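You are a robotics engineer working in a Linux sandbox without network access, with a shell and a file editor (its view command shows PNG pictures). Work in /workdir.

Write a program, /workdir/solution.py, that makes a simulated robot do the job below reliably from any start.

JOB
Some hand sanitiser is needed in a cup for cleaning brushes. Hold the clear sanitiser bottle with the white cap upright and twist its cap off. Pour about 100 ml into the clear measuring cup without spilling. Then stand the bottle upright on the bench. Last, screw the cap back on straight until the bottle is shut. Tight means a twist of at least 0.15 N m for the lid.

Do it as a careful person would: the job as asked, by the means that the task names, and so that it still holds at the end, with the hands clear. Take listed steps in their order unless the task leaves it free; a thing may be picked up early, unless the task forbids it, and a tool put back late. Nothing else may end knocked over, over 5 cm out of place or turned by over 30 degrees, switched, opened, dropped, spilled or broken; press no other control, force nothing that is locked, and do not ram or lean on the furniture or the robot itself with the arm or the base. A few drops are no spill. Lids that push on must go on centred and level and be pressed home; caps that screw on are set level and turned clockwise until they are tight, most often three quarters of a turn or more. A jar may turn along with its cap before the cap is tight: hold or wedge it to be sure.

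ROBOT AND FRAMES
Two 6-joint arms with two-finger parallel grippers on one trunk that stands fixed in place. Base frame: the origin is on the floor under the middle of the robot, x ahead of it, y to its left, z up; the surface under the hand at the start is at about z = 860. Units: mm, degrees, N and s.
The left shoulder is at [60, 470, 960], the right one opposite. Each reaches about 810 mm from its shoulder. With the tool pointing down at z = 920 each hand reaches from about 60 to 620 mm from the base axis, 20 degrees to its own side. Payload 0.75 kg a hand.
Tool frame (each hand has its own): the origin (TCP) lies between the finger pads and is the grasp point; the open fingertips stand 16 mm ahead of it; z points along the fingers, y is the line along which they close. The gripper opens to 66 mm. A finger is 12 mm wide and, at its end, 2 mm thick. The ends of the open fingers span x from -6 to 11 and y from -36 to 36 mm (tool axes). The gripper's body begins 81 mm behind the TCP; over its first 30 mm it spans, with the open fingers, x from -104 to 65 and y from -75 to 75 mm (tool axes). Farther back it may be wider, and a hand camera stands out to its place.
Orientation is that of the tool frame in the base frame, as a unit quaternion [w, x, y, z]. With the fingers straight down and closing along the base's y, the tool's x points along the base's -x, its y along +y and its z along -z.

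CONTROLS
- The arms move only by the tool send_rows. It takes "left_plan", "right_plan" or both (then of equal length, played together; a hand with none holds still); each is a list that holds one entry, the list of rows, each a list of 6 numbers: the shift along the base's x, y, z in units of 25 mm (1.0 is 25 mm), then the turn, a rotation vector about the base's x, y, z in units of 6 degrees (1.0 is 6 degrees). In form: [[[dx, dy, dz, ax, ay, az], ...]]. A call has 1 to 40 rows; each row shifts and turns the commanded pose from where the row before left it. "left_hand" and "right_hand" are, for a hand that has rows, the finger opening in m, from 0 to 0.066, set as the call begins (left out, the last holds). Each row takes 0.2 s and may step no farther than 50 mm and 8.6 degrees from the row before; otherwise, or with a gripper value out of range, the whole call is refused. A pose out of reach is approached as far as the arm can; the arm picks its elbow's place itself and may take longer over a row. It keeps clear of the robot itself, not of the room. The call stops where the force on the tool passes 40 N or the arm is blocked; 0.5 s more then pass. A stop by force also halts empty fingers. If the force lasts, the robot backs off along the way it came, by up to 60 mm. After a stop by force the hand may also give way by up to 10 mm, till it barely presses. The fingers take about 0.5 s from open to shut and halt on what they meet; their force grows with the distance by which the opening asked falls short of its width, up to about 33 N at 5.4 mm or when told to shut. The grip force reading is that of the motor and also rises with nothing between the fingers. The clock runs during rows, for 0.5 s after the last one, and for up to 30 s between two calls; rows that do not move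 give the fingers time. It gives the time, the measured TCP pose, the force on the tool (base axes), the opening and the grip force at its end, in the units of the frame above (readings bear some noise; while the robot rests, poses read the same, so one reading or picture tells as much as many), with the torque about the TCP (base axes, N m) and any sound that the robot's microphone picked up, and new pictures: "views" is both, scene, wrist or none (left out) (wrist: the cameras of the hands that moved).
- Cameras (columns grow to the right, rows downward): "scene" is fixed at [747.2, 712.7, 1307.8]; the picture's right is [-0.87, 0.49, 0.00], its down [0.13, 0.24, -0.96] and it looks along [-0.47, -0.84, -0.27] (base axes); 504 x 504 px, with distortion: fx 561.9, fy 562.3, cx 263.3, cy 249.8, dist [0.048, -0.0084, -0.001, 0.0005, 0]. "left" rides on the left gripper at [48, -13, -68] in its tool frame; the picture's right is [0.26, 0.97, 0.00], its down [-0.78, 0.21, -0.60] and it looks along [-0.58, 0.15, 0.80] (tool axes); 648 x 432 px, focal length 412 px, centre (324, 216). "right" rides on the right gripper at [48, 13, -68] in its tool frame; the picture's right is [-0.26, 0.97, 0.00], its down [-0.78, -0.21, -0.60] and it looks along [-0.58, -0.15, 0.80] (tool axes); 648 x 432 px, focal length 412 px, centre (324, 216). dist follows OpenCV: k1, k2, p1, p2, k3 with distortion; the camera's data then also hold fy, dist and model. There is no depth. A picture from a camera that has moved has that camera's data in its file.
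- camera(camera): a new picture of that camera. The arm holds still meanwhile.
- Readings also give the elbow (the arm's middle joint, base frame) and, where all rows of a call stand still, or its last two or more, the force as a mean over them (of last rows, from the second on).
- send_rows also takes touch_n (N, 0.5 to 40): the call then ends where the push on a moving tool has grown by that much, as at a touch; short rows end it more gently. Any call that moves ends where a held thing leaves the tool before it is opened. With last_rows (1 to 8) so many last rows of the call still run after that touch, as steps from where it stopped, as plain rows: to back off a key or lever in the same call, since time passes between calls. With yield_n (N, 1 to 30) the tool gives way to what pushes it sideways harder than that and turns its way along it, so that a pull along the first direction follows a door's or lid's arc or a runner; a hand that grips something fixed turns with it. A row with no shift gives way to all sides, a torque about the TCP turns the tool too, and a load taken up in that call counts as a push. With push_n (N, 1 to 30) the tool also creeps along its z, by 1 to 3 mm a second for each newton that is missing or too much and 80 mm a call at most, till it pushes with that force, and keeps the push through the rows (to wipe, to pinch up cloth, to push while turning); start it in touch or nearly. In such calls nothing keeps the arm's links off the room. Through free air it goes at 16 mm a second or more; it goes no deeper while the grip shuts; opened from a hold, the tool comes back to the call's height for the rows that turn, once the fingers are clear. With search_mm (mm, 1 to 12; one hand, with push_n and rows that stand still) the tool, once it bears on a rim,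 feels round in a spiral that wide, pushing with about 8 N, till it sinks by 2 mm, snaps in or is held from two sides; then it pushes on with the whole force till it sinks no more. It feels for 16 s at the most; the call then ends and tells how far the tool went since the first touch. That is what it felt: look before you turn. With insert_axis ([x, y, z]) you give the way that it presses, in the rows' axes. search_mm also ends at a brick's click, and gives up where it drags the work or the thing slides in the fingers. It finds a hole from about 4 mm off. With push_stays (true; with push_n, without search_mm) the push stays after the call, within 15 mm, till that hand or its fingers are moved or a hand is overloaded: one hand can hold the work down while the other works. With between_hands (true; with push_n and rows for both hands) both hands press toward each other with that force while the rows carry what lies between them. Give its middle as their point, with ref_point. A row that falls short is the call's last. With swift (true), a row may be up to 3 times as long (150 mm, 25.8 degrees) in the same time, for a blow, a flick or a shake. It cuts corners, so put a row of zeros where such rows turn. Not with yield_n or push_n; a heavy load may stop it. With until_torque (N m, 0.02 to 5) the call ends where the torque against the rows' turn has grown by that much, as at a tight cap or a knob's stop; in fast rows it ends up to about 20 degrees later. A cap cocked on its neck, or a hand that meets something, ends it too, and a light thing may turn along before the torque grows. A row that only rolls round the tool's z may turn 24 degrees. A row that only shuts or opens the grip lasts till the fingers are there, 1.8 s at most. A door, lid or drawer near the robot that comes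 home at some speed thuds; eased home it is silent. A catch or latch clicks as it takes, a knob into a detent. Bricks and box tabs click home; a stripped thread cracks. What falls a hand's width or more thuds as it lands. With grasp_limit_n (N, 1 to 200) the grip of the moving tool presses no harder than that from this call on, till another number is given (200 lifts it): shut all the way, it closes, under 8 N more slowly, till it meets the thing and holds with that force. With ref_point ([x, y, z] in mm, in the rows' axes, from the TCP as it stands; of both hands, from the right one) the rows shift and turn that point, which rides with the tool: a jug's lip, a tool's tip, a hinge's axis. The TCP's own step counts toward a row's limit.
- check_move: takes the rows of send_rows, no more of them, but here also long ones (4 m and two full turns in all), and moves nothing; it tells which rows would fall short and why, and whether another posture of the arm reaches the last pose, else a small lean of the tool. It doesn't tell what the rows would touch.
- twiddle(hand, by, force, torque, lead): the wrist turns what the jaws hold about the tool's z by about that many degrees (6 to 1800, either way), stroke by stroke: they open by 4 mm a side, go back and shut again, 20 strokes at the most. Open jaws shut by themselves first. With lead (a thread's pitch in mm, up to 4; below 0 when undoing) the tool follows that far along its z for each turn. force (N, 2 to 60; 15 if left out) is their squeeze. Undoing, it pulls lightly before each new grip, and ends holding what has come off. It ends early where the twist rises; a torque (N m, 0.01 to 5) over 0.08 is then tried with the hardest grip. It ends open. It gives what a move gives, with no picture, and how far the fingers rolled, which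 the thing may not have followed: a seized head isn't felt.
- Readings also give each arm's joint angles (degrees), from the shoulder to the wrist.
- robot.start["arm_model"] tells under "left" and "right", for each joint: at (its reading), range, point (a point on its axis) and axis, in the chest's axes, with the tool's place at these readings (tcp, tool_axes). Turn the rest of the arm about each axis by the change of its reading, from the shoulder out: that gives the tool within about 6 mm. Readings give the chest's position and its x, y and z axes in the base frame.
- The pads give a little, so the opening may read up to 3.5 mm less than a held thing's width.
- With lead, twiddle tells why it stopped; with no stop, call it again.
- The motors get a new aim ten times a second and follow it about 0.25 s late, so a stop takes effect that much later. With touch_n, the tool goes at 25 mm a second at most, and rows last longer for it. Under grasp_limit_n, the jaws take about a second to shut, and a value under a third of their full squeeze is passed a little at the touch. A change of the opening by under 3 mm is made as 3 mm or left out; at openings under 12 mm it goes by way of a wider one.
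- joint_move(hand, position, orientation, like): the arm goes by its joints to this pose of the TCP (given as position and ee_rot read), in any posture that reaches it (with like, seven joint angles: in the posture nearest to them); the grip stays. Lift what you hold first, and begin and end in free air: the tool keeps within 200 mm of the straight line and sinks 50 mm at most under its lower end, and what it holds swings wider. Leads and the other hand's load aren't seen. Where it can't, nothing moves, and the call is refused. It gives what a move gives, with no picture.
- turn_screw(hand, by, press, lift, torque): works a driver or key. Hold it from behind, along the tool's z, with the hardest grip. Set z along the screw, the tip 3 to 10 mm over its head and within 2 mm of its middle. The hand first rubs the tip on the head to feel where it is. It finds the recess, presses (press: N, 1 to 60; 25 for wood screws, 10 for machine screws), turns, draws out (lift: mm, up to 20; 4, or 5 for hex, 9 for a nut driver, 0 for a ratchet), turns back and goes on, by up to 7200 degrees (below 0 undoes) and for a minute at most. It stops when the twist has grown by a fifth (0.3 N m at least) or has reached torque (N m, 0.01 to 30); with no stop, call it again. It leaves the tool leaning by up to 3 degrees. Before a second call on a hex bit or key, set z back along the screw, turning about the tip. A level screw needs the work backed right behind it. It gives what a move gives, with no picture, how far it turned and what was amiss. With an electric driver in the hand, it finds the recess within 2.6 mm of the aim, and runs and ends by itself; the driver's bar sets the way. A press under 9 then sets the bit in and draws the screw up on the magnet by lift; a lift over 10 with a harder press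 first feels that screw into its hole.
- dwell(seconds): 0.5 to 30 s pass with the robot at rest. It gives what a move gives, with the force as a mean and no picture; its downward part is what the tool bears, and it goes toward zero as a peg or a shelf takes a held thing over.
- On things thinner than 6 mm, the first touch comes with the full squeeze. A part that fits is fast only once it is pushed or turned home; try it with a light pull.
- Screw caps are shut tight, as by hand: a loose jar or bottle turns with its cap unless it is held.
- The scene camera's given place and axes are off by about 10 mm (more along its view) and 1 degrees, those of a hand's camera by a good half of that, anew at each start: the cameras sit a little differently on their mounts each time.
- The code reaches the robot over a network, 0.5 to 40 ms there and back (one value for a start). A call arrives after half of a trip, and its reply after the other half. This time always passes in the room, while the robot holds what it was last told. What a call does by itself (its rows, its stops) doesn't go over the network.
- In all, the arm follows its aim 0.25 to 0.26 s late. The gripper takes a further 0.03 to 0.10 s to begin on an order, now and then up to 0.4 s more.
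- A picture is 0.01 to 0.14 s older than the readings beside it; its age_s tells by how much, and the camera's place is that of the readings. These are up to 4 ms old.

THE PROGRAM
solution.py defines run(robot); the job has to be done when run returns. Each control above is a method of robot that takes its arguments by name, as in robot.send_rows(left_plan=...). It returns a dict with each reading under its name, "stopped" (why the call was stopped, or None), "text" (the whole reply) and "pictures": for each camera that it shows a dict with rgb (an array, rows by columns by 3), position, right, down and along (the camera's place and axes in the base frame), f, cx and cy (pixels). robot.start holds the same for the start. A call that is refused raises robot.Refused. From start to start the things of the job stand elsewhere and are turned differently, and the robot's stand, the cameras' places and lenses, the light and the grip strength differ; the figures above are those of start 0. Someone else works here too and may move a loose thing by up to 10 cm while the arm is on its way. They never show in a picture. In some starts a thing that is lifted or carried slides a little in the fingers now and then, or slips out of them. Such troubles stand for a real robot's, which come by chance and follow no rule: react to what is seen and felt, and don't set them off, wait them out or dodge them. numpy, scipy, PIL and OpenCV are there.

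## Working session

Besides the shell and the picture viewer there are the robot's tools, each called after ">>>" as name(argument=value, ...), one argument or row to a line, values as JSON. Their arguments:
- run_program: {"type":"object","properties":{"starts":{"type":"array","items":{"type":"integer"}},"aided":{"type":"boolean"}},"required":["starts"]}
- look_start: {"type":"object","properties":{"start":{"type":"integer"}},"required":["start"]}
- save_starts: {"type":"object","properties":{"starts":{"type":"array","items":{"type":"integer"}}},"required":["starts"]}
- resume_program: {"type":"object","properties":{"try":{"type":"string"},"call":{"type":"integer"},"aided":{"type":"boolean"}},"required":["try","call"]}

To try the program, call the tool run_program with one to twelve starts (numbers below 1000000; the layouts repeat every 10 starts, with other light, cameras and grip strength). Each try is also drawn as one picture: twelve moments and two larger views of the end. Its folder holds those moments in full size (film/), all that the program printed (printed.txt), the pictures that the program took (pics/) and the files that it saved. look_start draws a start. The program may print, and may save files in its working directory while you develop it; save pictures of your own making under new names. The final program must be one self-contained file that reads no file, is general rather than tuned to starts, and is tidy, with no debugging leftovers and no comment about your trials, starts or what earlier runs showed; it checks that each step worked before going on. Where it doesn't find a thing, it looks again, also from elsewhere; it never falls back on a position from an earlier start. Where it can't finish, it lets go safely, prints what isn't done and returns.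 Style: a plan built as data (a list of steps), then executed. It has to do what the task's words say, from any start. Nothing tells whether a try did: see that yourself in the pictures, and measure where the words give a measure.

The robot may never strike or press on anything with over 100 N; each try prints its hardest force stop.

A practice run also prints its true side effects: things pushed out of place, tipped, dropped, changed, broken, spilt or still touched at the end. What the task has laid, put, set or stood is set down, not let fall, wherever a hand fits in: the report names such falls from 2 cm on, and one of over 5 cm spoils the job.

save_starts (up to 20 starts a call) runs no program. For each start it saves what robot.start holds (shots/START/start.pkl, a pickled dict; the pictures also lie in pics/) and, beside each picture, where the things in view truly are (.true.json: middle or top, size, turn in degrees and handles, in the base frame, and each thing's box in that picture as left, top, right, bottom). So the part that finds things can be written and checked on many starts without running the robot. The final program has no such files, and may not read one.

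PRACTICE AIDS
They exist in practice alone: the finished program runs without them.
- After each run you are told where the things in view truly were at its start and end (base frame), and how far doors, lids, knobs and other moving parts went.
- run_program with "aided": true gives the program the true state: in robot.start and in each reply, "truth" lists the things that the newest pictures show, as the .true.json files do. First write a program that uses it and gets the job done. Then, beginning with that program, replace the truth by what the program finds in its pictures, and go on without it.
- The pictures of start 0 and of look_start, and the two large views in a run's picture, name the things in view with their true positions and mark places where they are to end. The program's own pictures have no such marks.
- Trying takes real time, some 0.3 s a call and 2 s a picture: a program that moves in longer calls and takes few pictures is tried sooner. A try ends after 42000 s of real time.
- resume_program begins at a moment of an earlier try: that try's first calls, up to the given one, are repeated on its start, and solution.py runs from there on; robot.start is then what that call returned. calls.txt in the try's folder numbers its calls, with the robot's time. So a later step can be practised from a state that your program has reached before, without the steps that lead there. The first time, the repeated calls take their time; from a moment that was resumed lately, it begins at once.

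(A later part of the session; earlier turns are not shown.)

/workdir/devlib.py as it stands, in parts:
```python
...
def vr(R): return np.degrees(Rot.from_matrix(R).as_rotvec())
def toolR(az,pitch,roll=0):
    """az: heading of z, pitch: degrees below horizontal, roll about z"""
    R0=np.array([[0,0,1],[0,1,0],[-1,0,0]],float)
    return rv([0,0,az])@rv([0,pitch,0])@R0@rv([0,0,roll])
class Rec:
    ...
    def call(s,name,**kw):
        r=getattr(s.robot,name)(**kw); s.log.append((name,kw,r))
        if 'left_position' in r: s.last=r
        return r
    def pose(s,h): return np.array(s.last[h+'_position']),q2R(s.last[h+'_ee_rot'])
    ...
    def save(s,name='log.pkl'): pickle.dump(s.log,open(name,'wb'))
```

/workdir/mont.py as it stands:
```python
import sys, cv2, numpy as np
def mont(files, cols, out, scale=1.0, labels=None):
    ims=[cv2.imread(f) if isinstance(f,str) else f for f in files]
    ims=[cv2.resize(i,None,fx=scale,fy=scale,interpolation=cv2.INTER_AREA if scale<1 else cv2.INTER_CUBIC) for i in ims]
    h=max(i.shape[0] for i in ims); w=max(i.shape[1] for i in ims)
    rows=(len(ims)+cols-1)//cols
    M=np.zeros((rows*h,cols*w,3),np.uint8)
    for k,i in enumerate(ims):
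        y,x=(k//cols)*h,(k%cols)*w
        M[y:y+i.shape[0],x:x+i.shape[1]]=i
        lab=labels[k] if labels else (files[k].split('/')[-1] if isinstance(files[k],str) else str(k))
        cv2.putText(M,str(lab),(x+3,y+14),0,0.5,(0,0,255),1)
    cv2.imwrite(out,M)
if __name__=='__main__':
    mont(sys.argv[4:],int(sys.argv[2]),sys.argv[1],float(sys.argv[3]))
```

View /workdir/view/a.png

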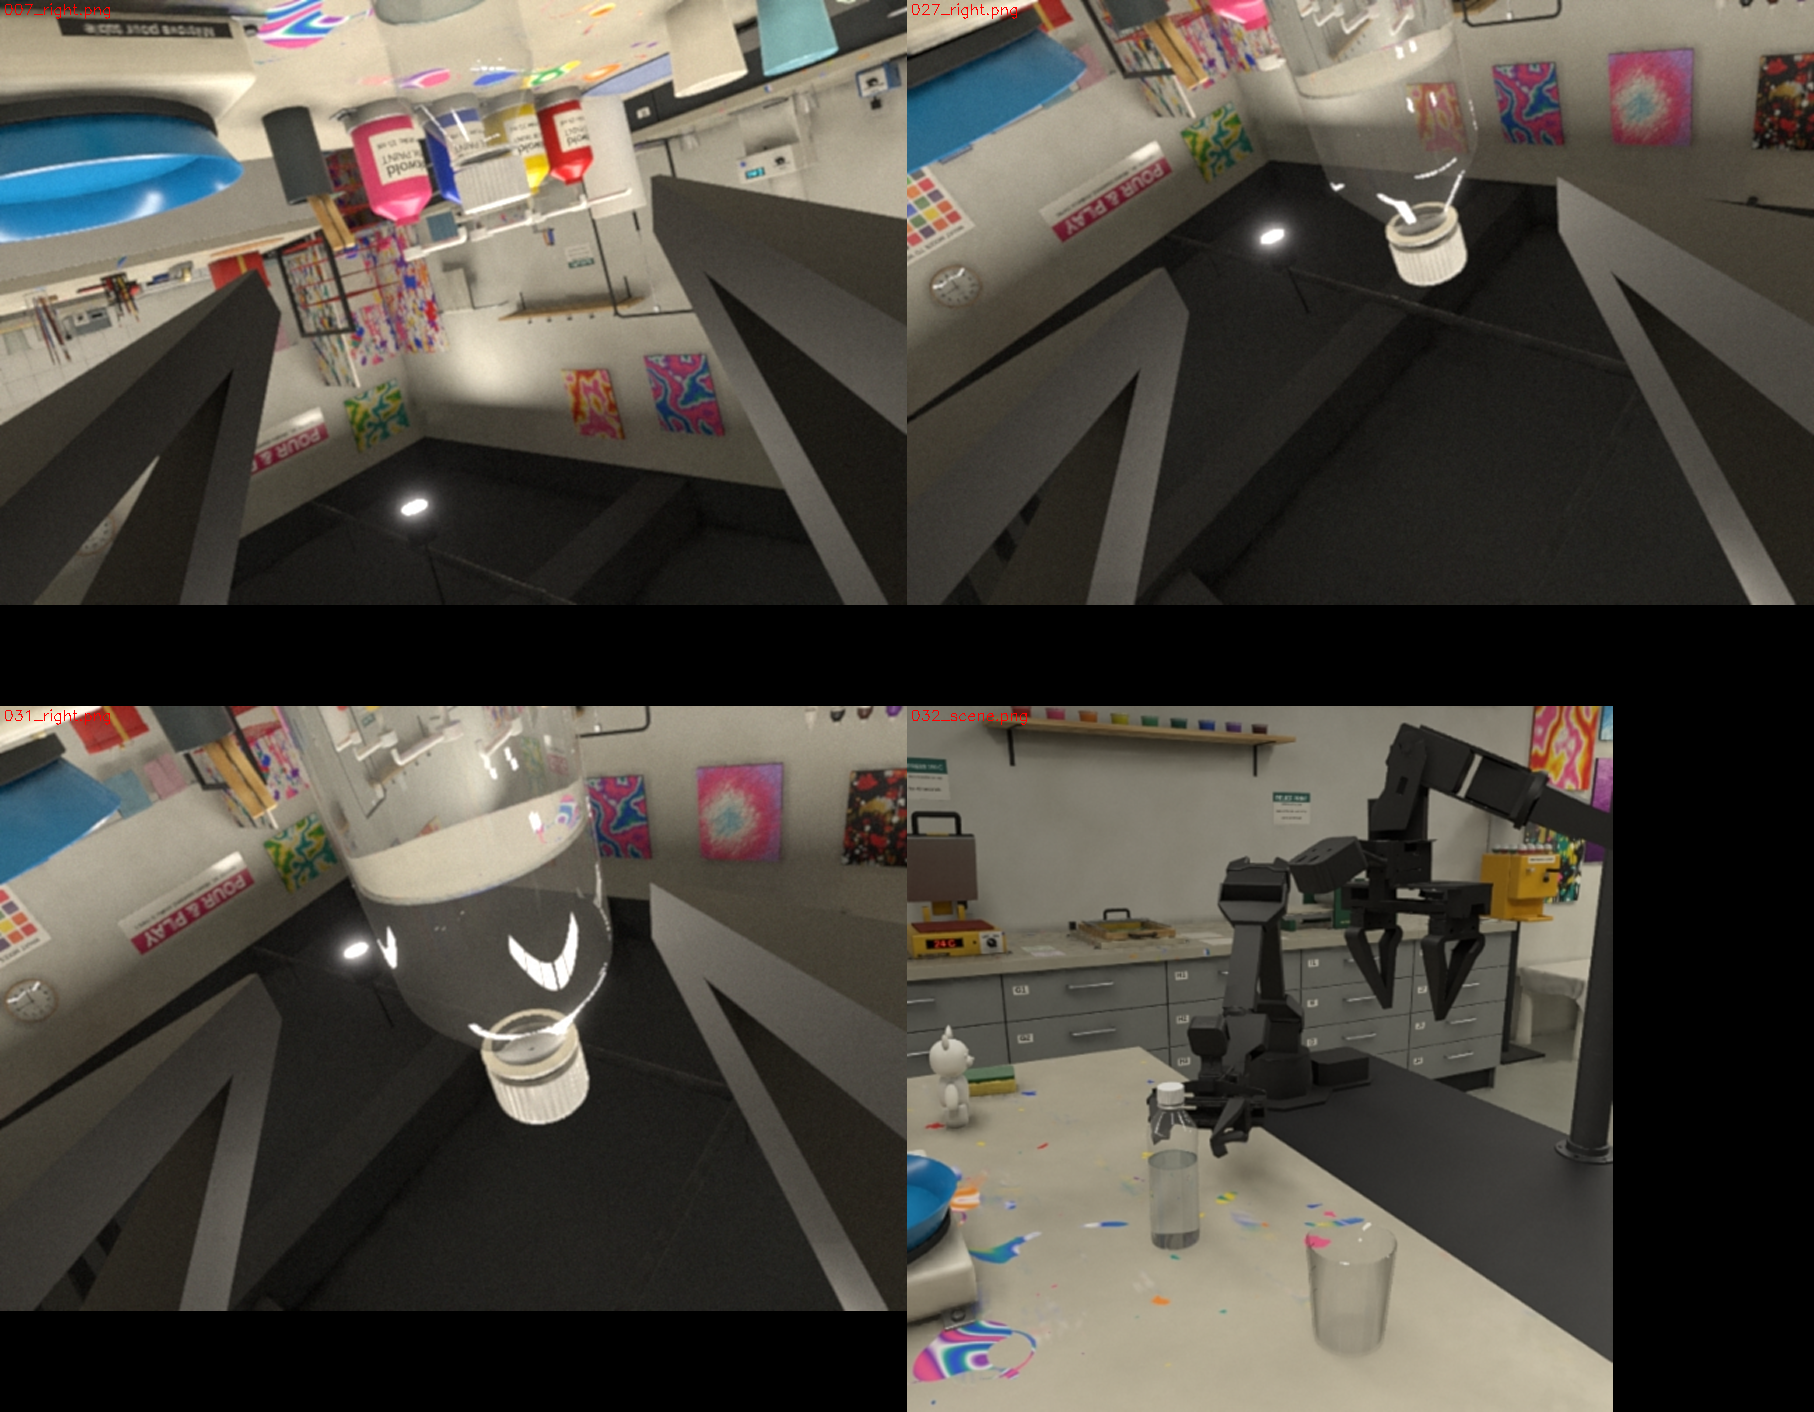

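```bash
cd /workdir
cat >> devlib.py <<'EOF'
SIDE={'right':1,'left':-1}
def Rz(a): a=np.radians(a); c,s=np.cos(a),np.sin(a); return np.array([[c,-s,0],[s,c,0],[0,0,1]])
def Ry(a): a=np.radians(a); c,s=np.cos(a),np.sin(a); return np.array([[c,0,s],[0,1,0],[-s,0,c]])
def fk(h,q):
    """q: az, sh, el, roll, pitch, roll (unmirrored)"""
    S=np.array([60,-470*SIDE[h],960.])
    R1=Rz(q[0])@Ry(q[1]); E=S+R1@[59.55,0,300]; R2=R1@Ry(q[2]); W=E+R2@[0,0,300]
    R=R2@Rz(q[3])@Ry(q[4])@Rz(q[5]); return W+R@[0,0,200],R
def qread(h,r):
    q=np.array(r[h+'_joint angles']); s=SIDE[h]
    return np.array([s*q[0],q[1],q[3],s*q[4],q[5],s*q[6]])
def ik(h,p,R,near=None):
    S=np.array([60,-470*SIDE[h],960.]); d=np.asarray(p)-R[:,2]*200-S
    az=np.degrees(np.arctan2(d[1],d[0])); r=np.hypot(d[0],d[1]); L=np.linalg.norm(d)
    a=np.hypot(59.55,300); b=300; off=np.degrees(np.arctan2(59.55,300))
    c=(L*L-a*a-b*b)/(2*a*b)
    if abs(c)>1: return None
    bend=np.arccos(c); sh=np.degrees(np.arctan2(r,d[2])-np.arctan2(b*np.sin(bend),a+b*np.cos(bend)))-off
    el=np.degrees(bend)+off
    M=(Rz(az)@Ry(sh+el)).T@R
    w=np.degrees([np.arctan2(M[1,2],M[0,2]),np.arccos(np.clip(M[2,2],-1,1)),np.arctan2(M[2,1],-M[2,0])])
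    w2=np.array([w[0]+180,-w[1],w[2]+180]); w2=(w2+180)%360-180
    ref=np.zeros(3) if near is None else near[3:]
    k=[1,1,0] if near is None else [1,1,1]
    w=min((w,w2),key=lambda v:np.abs((v-ref)*[1,0,k[2]]).sum())
    return np.r_[az,sh,el,w]
LO=np.array([-175,-104,2,-175,-105,-175]);HI=np.array([175,70,178,175,126,175])
class Rec2(Rec):
    def __init__(s,robot):
        super().__init__(robot); s.cmd={h:s.pose(h) for h in SIDE}
    def jrows(s,h,q0,q1,n):
        rows=[]; p,R=s.cmd[h]
        for k in range(1,n+1):
            p1,R1=fk(h,q0+(q1-q0)*k/n); rows.append(list(map(float,np.r_[(p1-p)/25,vr(R1@R.T)/6]))); p,R=p1,R1
        return rows,(p,R)
    def jgo(s,h,q1,**kw):
        q0=ik(h,*s.cmd[h],near=qread(h,s.last))
        n=2
        while True:
            rows,end=s.jrows(h,q0,q1,n); a=np.array(rows)
            if np.linalg.norm(a[:,:3],axis=1).max()<1.6 and np.linalg.norm(a[:,3:],axis=1).max()<1.3: break
            n+=1
        rows+= [[0]*6]*2
        for i in range(0,len(rows),40): r=s.call('send_rows',**{h+'_plan':[rows[i:i+40]]},**kw)
        s.cmd[h]=end
        return r
EOF
cat > solution.py <<'EOF'
import sys; sys.path.insert(0,'/workdir')
from devlib import *
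def run(robot):
    r=Rec2(robot); rng=np.random.default_rng(1)
    for h in SIDE:
        s=SIDE[h]
        r.jgo(h,ik(h,[300,-470*s,1160],toolR(0,90)))
    for h in SIDE:
        s=SIDE[h]; n=0
        while n<36:
            pitch=[90,85,70,45,25,5][n//6]+rng.uniform(-10,10)
            p=np.array([rng.uniform(280,520),s*rng.uniform(-300,80),rng.uniform(1130,1230)])
            az=np.degrees(np.arctan2(p[1]+470*s,p[0]-60))
            R=toolR(az+rng.uniform(-20,20),pitch,rng.uniform(-80,80))
            q=ik(h,p,R)
            if q is None or (q<LO+8).any() or (q>HI-6).any() or q[2]<35 or abs(q[3])>60 or abs(q[4])<15: continue
            x=r.jgo(h,q); n+=1
            print(h,np.round(q),np.round(qread(h,x)-q,1),x['stopped'])
            r.call('camera',camera=h)
        r.jgo(h,ik(h,[300,-470*s,1160],toolR(0,90)))
    r.save()
EOF
```

```text
(no output)
```

>>> run_program(
  starts=[0,4],
  aided=true,
)

```text
start 0: the program ran to its end; ended at 203 s after 148 calls; force stops 0; side effects: none; picture: runs/003_start0/film.png
truly, at the start (base frame, mm): sanitiser bottle middle [448.0, -17.0, 949.0], turned -29.0 degrees; mixing cup middle [377.0, 217.0, 908.0], turned 45.0 degrees; pouring bench top [650.0, 100.0, 860.0], turned -90.0 degrees; lid middle [448.0, -17.0, 1033.0], turned -29.0 degrees
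truly, at the end (base frame, mm): sanitiser bottle middle [448.0, -17.0, 949.0], turned -29.0 degrees; mixing cup middle [377.0, 217.0, 908.0], turned 45.0 degrees; pouring bench top [650.0, 100.0, 860.0], turned -90.0 degrees; turntable dial middle [710.0, -265.0, 921.0], turned to 0.0 degrees (shut 0.0, open 120.0); cat figure middle [596.0, -519.0, 934.0], turned -104.0 degrees; lid middle [770.0, -500.0, 911.0], turned 90.0 degrees; lid middle [448.0, -17.0, 1033.0], turned -29.0 degrees; take-home pot middle [770.0, -500.0, 886.0], turned 90.0 degrees; drip tray middle [770.0, -100.0, 939.0], turned 90.0 degrees; pouring turntable plate middle [770.0, -100.0, 918.0], turned to -0.0 degrees (shut 0.0, open 360.0); sponge middle [530.0, -660.0, 876.0]; lid middle [770.0, -620.0, 911.0], turned 90.0 degrees; take-home pot middle [770.0, -620.0, 886.0], turned 90.0 degrees
truly, parts that move: turntable dial turns from 0 (shut) to 120 (open) degrees: 0 at the start, 0 to 0 on the way, 0 at the end; pouring turntable plate turns from 0 (shut) to 360 (open) degrees: -0 at the start, -0 to -0 on the way, -0 at the end; blue paint pump slides from 0 (shut) to 22 (open) mm: -0 at the start, -0 to -0 on the way, -0 at the end; pink paint pump slides from 0 (shut) to 22 (open) mm: -0 at the start, -0 to -0 on the way, -0 at the end
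 -1.1  2.7 -0.1] None
left [-24.  16.  55.  -1. 106.  77.] [-0.  -0.3 -0.5 -0.9  1.5 -0.2] None
left [-37.   6.  68.   1. 102.  44.] [ 0.9  2.3 -2.  -1.4  2.2  0.7] None
left [-56.  15.  52.  -2. 104.  47.] [ 0.2  0.  -0.3 -0.9  1.2 -0.5] None
left [-35.  18.  49.  -1. 102. -72.] [-0.3 -0.5  0.4  0.5 -0.1  0.1] None
left [-48.  -3.  76.  -1. 101. -53.] [ 0.4  1.  -0.1  0.1 -0.2 -0.1] None
left [-33.  22.  40.   1. 104.  77.] [ 0.3  1.9 -3.6 -1.1  2.9 -0. ] None
left [-30.  16.  52.   1. 108.  32.] [ 0.6  1.7 -0.4 -1.3  0.7  0.6] None
left [-31.  13.  54.   2. 108.   7.] [ 0.8  1.8 -0.4 -0.8  0.4  0.7] None
left [-31.   7.  61.   1. 110. -46.] [ 0.4  1.3 -0.1  0.1 -0.3  0.5] None
left [-38.   8.  59.   5.  90. -46.] [ 0.4  0.4  1.2 -0.2 -0.6  0.2] None
left [-38.  12.  58.  -6.  90.  27.] [ 0.5 -0.1  0.1 -1.1  0.7  0.2] None
left [-64.  13.  51.  10.  94.  -5.] [ 0.7 -0.1  0.1 -1.   0.3  0.8] None
left [-24.  11.  59.   4.  88. -65.] [-0.5  1.1  0.5  0.5 -0.2  0. ] None
left [-38.  23.  41.   7.  93. -84.] [-0.  -1.2  2.5  0.6 -1.3 -0.1] None
left [-40.   1.  66.  -0. 100.  75.] [ 0.9  2.3 -2.  -0.9  2.   0.5] None
left [-55.   7.  71.  18.  66. -46.] [ 0.2 -0.4 -0.2 -0.2  0.2  0.3] None
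left [-37. -21.  96. -15.  64.  30.] [ 1.5  1.  -0.5 -1.8  1.2  1.9] None
left [-42.  16.  58. -13.  69. -54.] [ 0.2 -0.7  1.2  0.3 -0.4 -0.2] None
left [-48.  -8.  94. -21.  44.  -5.] [ 0.4  1.2 -0.  -1.   0.3  0.6] None
left [-45.  18.  64.  -1.  53. -49.] [-0.1 -1.1  2.  -0.1 -0.9  0.3] None
left [-54.   8.  61. -13.  63.  27.] [ 0.8  1.9  0.2 -1.4  0.6  0.8] None
left [-53.   3.  93. -19.  22.  10.] [ 0.5  1.6  0.3 -3.5  0.5  3.6] None
left [-45.  17.  51. -15.  58.  33.] [ 0.5  0.   0.3 -1.8  0.7  1.1] None
left [-62.  -8.  97.  25.  20. -13.] [ 1.1  1.7 -0.4 -5.7 -0.1  5.8] None
left [-28.  -5.  89. -25.  28. -11.] [ 0.1 -0.9  1.5 -1.6 -0.4  1.9] None
left [-48. -22. 118.  56.  31.   6.] [ 1.3  0.5 -0.5 -5.2 -0.5  5.6] None
left [-50. -16. 104.  28.  23. -44.] [ 0.5 -0.4  0.7 -1.4 -0.4  1.5] None
left [-47. -15. 120. -48. -17.  93.] [ -0.6  -0.7  -7.   15.4  17.  -38.7] None
left [-63.   1. 117. -46. -42.  62.] [ 15.3 -16.6  -4.6  13.8  43.3  -8.2] None
left [-42. -26. 136. -45. -21. 109.] [ 16.2  -4.2 -22.5  37.7  51.5 -35.2] None
left [-45. -53. 137.  28.  19. -12.] [ 54.9   9.5 -24.  -87.8  54.4  83.7] None
left [-51.  31.  56.  -6.  16.  85.] [  5.4   4.9 -39.7   0.7  54.1  -8.3] None
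left [-45. -43. 126.  29.  22.  47.] [ 33.2   6.2 -35.6 -49.   48.9  41. ] None

start 4: the program ran to its end; ended at 202 s after 148 calls; force stops 0; side effects: none; picture: runs/003_start4/film.png
truly, at the start (base frame, mm): sanitiser bottle middle [369.0, -111.0, 949.0], turned 83.0 degrees; mixing cup middle [524.0, -2.0, 908.0], turned -13.0 degrees; pouring bench top [650.0, 100.0, 860.0], turned -90.0 degrees; lid middle [369.0, -111.0, 1033.0], turned 83.0 degrees; mixing cup middle [540.0, 398.0, 908.0], turned 90.0 degrees; mixing cup middle [600.0, 278.0, 908.0], turned 90.0 degrees
truly, at the end (base frame, mm): sanitiser bottle middle [369.0, -111.0, 949.0], turned 83.0 degrees; mixing cup middle [524.0, -2.0, 908.0], turned -13.0 degrees; pouring bench top [650.0, 100.0, 860.0], turned -90.0 degrees; cat figure middle [596.0, -519.0, 934.0], turned -104.0 degrees; turntable dial middle [710.0, -265.0, 921.0], turned to 0.0 degrees (shut 0.0, open 120.0); lid middle [369.0, -111.0, 1033.0], turned 83.0 degrees; lid middle [770.0, -500.0, 911.0], turned 90.0 degrees; mixing cup middle [540.0, 398.0, 908.0], turned 90.0 degrees; take-home pot middle [770.0, -500.0, 886.0], turned 90.0 degrees; drip tray middle [770.0, -100.0, 939.0], turned 90.0 degrees; pouring turntable plate middle [770.0, -100.0, 918.0], turned to -0.0 degrees (shut 0.0, open 360.0); sponge middle [530.0, -660.0, 876.0]; lid middle [770.0, -620.0, 911.0], turned 90.0 degrees; take-home pot middle [770.0, -620.0, 886.0], turned 90.0 degrees; mixing cup middle [600.0, 278.0, 908.0], turned 90.0 degrees
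truly, parts that move: turntable dial turns from 0 (shut) to 120 (open) degrees: 0 at the start, 0 to 0 on the way, 0 at the end; pouring turntable plate turns from 0 (shut) to 360 (open) degrees: -0 at the start, -0 to -0 on the way, -0 at the end; blue paint pump slides from 0 (shut) to 22 (open) mm: -0 at the start, -0 to -0 on the way, -0 at the end; pink paint pump slides from 0 (shut) to 22 (open) mm: -0 at the start, -0 to -0 on the way, -0 at the end
.] [ 0.  -0.1  0.4 -0.7  0.2 -0.2] None
left [-24.  16.  55.  -1. 106.  77.] [-0.  -0.3  0.2 -0.5  0.1 -0.1] None
left [-37.   6.  68.   1. 102.  44.] [ 0.3  1.6  0.2 -0.6  0.1  0.4] None
left [-56.  15.  52.  -2. 104.  47.] [ 0.3 -0.2  0.7 -0.3 -0.  -0.2] None
left [-35.  18.  49.  -1. 102. -72.] [-0.6  0.3 -0.2  0.7  0.5  0.1] None
left [-48.  -3.  76.  -1. 101. -53.] [-0.3  1.6 -0.4  0.5  0.3 -0.3] None
left [-33.  22.  40.   1. 104.  77.] [ 0.1  0.4  0.  -0.8  0.4  0.1] None
left [-30.  16.  52.   1. 108.  32.] [ 0.   1.8  0.  -0.4 -0.5  0.1] None
left [-31.  13.  54.   2. 108.   7.] [ 0.2  2.  -0.2 -0.4 -0.2  0.4] None
left [-31.   7.  61.   1. 110. -46.] [-0.3  2.  -0.5  0.6  0.2  0.2] None
left [-38.   8.  59.   5.  90. -46.] [-0.1  1.   0.2  0.3  0.7 -0.1] None
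left [-38.  12.  58.  -6.  90.  27.] [ 0.  -0.2  0.7  0.  -0.2 -0.1] None
left [-64.  13.  51.  10.  94.  -5.] [-0.1 -0.3  0.9  0.  -0.3  0. ] None
left [-24.  11.  59.   4.  88. -65.] [-0.5  2.1 -1.   0.8  0.9  0.2] None
left [-38.  23.  41.   7.  93. -84.] [-0.2  0.4  0.2  0.5  0.4  0.1] None
left [-40.   1.  66.  -0. 100.  75.] [ 0.4  2.  -0.7 -0.5  0.3  0.2] None
left [-55.   7.  71.  18.  66. -46.] [-0.  -0.3  0.2  0.1 -0.1  0.2] None
left [-37. -21.  96. -15.  64.  30.] [-0.1  1.1 -0.  -0.1 -0.1  0.1] None
left [-42.  16.  58. -13.  69. -54.] [-0.2 -0.1  0.8  0.9 -0.  -0.3] None
left [-48.  -8.  94. -21.  44.  -5.] [-0.3  1.5 -0.   0.7 -0.1 -1. ] None
left [-45.  18.  64.  -1.  53. -49.] [-0.3 -0.2  1.3  0.7 -0.2 -0.3] None
left [-54.   8.  61. -13.  63.  27.] [ 0.1  2.   1.1  0.1 -0.5 -0.1] None
left [-53.   3.  93. -19.  22.  10.] [-0.1  1.9  0.4  0.1 -0.1  0.3] None
left [-45.  17.  51. -15.  58.  33.] [ 0.1 -0.1  1.  -0.6 -0.3  0.2] None
left [-62.  -8.  97.  25.  20. -13.] [-0.   1.8 -0.2  0.2  0.3 -0. ] None
left [-28.  -5.  89. -25.  28. -11.] [-0.4  0.   0.8  1.  -0.5 -0.8] None
left [-48. -22. 118.  56.  31.   6.] [ 0.5  1.2 -0.3 -1.7 -0.5  1.5] None
left [-50. -16. 104.  28.  23. -44.] [-0.2 -0.2  0.9  1.2 -0.  -1. ] None
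left [-47. -15. 120. -48. -17.  93.] [ 0.1 -0.3 -0.1  1.3  0.7 -1.4] None
left [-63.   1. 117. -46. -42.  62.] [ 0.3 -0.3  0.9  0.5  0.6 -0.3] None
left [-42. -26. 136. -45. -21. 109.] [ 0.5  0.8 -0.2  2.   1.2 -1.8] None
left [-45. -53. 137.  28.  19. -12.] [  1.7  13.6  -0.4 -47.  -19.1  70.4] None
left [-51.  31.  56.  -6.  16.  85.] [  2.   19.2 -38.3 -10.   24.9  25.7] None
left [-45. -43. 126.  29.  22.  47.] [  5.5   8.2  -8.1 -35.1   2.   52.5] None
```

```bash
cd /workdir; ls -la --time-style=full-iso runs/ runs/003_start0 runs/003_start4 | head -40; ls -la --time-style=full-iso runs/003_start0/pics | head -12; grep right runs/003_start0/printed.txt | tail -14; head -c 600 runs/003_start0/calls.txt
```

```text
runs/:
total 20
drwxr-xr-x 5 agent agent 4096 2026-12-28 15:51:17.146046328 +0000 .
drwxr-xr-x 8 agent agent 4096 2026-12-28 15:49:26.418776476 +0000 ..
drwxr-xr-x 4 agent agent 4096 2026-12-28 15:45:04.358030605 +0000 002_start0
drwxr-xr-x 4 agent agent 4096 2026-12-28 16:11:22.026097148 +0000 003_start0
drwxr-xr-x 4 agent agent 4096 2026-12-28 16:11:21.846097141 +0000 003_start4

runs/003_start0:
total 62940
drwxr-xr-x 4 agent agent     4096 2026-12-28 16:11:22.026097148 +0000 .
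drwxr-xr-x 5 agent agent     4096 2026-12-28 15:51:17.146046328 +0000 ..
-rw-r--r-- 1 agent agent     2860 1970-01-01 00:00:00.000000000 +0000 calls.txt
drwxr-xr-x 2 agent agent     4096 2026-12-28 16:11:22.006097147 +0000 film
-rw-r--r-- 1 agent agent  1068247 1970-01-01 00:00:00.000000000 +0000 film.png
-rw-r--r-- 1 agent agent 63340706 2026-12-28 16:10:49.454095774 +0000 log.pkl
drwxr-xr-x 2 agent agent     4096 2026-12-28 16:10:30.543268928 +0000 pics
-rw-r--r-- 1 agent agent     5412 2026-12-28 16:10:29.379086515 +0000 printed.txt
-rw-r--r-- 1 agent agent      907 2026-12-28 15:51:17.151967159 +0000 solution.py

runs/003_start4:
total 63044
drwxr-xr-x 4 agent agent     4096 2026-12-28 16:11:21.846097141 +0000 .
drwxr-xr-x 5 agent agent     4096 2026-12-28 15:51:17.146046328 +0000 ..
-rw-r--r-- 1 agent agent     2856 1970-01-01 00:00:00.000000000 +0000 calls.txt
drwxr-xr-x 2 agent agent     4096 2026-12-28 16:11:21.830097140 +0000 film
-rw-r--r-- 1 agent agent  1139246 1970-01-01 00:00:00.000000000 +0000 film.png
-rw-r--r-- 1 agent agent 63375431 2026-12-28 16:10:48.946095753 +0000 log.pkl
drwxr-xr-x 2 agent agent     4096 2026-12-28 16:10:24.615398628 +0000 pics
-rw-r--r-- 1 agent agent     5394 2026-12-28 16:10:23.614094685 +0000 printed.txt
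-rw-r--r-- 1 agent agent      907 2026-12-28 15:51:14.538589420 +0000 solution.py
total 26944
drwxr-xr-x 2 agent agent   4096 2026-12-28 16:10:30.543268928 +0000 .
drwxr-xr-x 4 agent agent   4096 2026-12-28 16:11:22.026097148 +0000 ..
-rw-r--r-- 1 agent agent    196 1970-01-01 00:00:00.000000000 +0000 000_left.json
-rw-r--r-- 1 agent agent 292627 1970-01-01 00:00:00.000000000 +0000 000_left.png
-rw-r--r-- 1 agent agent    198 1970-01-01 00:00:00.000000000 +0000 000_right.json
-rw-r--r-- 1 agent agent 390663 1970-01-01 00:00:00.000000000 +0000 000_right.png
-rw-r--r-- 1 agent agent    273 1970-01-01 00:00:00.000000000 +0000 000_scene.json
-rw-r--r-- 1 agent agent 297901 1970-01-01 00:00:00.000000000 +0000 000_scene.png
-rw-r--r-- 1 agent agent    196 1970-01-01 00:00:00.000000000 +0000 005_right.json
-rw-r--r-- 1 agent agent 397986 1970-01-01 00:00:00.000000000 +0000 005_right.png
-rw-r--r-- 1 agent agent    197 1970-01-01 00:00:00.000000000 +0000 008_right.json
right [ 59.  25.  43.  18.  62. -93.] [ 0.   2.2 -1.4  0.   2.9  0.2] None
right [48. -3. 76. -8. 66. 13.] [-0.5  1.4 -0.5  1.7  0.  -1.4] None
right [ 55. -10. 110. -52.  17.  43.] [-1.   0.5 -0.3  6.7 -0.1 -7.1] None
right [ 39.  10.  75.  34.  36. -87.] [-0.5  0.2 -0.7  0.4  2.5 -0.2] None
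right [ 32. -31. 122.  19.  18. -79.] [-1.4  1.  -2.1  3.3  3.9 -3.4] None
right [ 35.  -7.  86.  27.  45. -76.] [-0.7  0.2 -0.7  0.8  2.2 -0.9] None
right [ 32. -10.  99. -32.  22.  11.] [-0.7  1.1 -1.1  6.4  0.9 -6.7] None
right [ 16. -11. 107.  32.  24. -53.] [-1.   0.9 -1.   2.2  2.3 -2.3] None
right [ 54. -30. 136.  29. -23.  33.] [-19.4   9.4 -14.4  24.1  25.1 -64.6] None
right [  48.  -29.  130.   38.  -18. -104.] [-16.   16.6  -2.  -33.9 -24.7  -3.7] None
right [ 51.  -2. 109. -40. -19.  44.] [ -7.    5.6  -5.8  24.    8.1 -62.4] None
right [ 47.  -9. 119. -17. -23.  16.] [ -6.9  10.3  -8.1  24.    2.5 -61.2] None
right [ 41.  14.  75.  39.  20. -29.] [  -3.1    3.3    1.2  102.   -34.7 -146.8] None
right [ 38.  -8. 113.  31. -19. -75.] [-10.3  18.5  -1.  -14.6 -34.5 -23.2] None
1 3.4 s send_rows
2 6.1 s send_rows
3 9.4 s send_rows
4 9.4 s camera
5 11.9 s send_rows
6 11.9 s camera
7 14.5 s send_rows
8 14.5 s camera
9 16.4 s send_rows
10 16.4 s camera
11 18.9 s send_rows
12 18.9 s camera
13 20.2 s send_rows
14 20.2 s camera
15 24.2 s send_rows
16 24.2 s camera
17 27.7 s send_rows
18 27.7 s camera
19 29.2 s send_rows
20 29.2 s camera
21 30.8 s send_rows
22 30.8 s camera
23 35.7 s send_rows
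24 35.7 s camera
25 42.1 s send_rows
26 42.1 s camera
27 44.0 s send_rows
28 44.0 s camera
29 46.8 s send_rows
30 46.8 s camera
31 49.7 s send_rows
32 49.7 s camera
33 53.4 s send_row
```

```bash
cd /workdir
python3 - <<'EOF'
import pickle,cv2
from mont import mont
L=pickle.load(open('runs/003_start0/log.pkl','rb'))
ims=[x[2]['pictures']['right']['rgb'][:,:,::-1].copy() for x in L if x[0]=='camera' and x[1]['camera']=='right']
mont(ims[::2][:16],4,'view/a.png',0.7)
EOF
```

```text
(no output)
```

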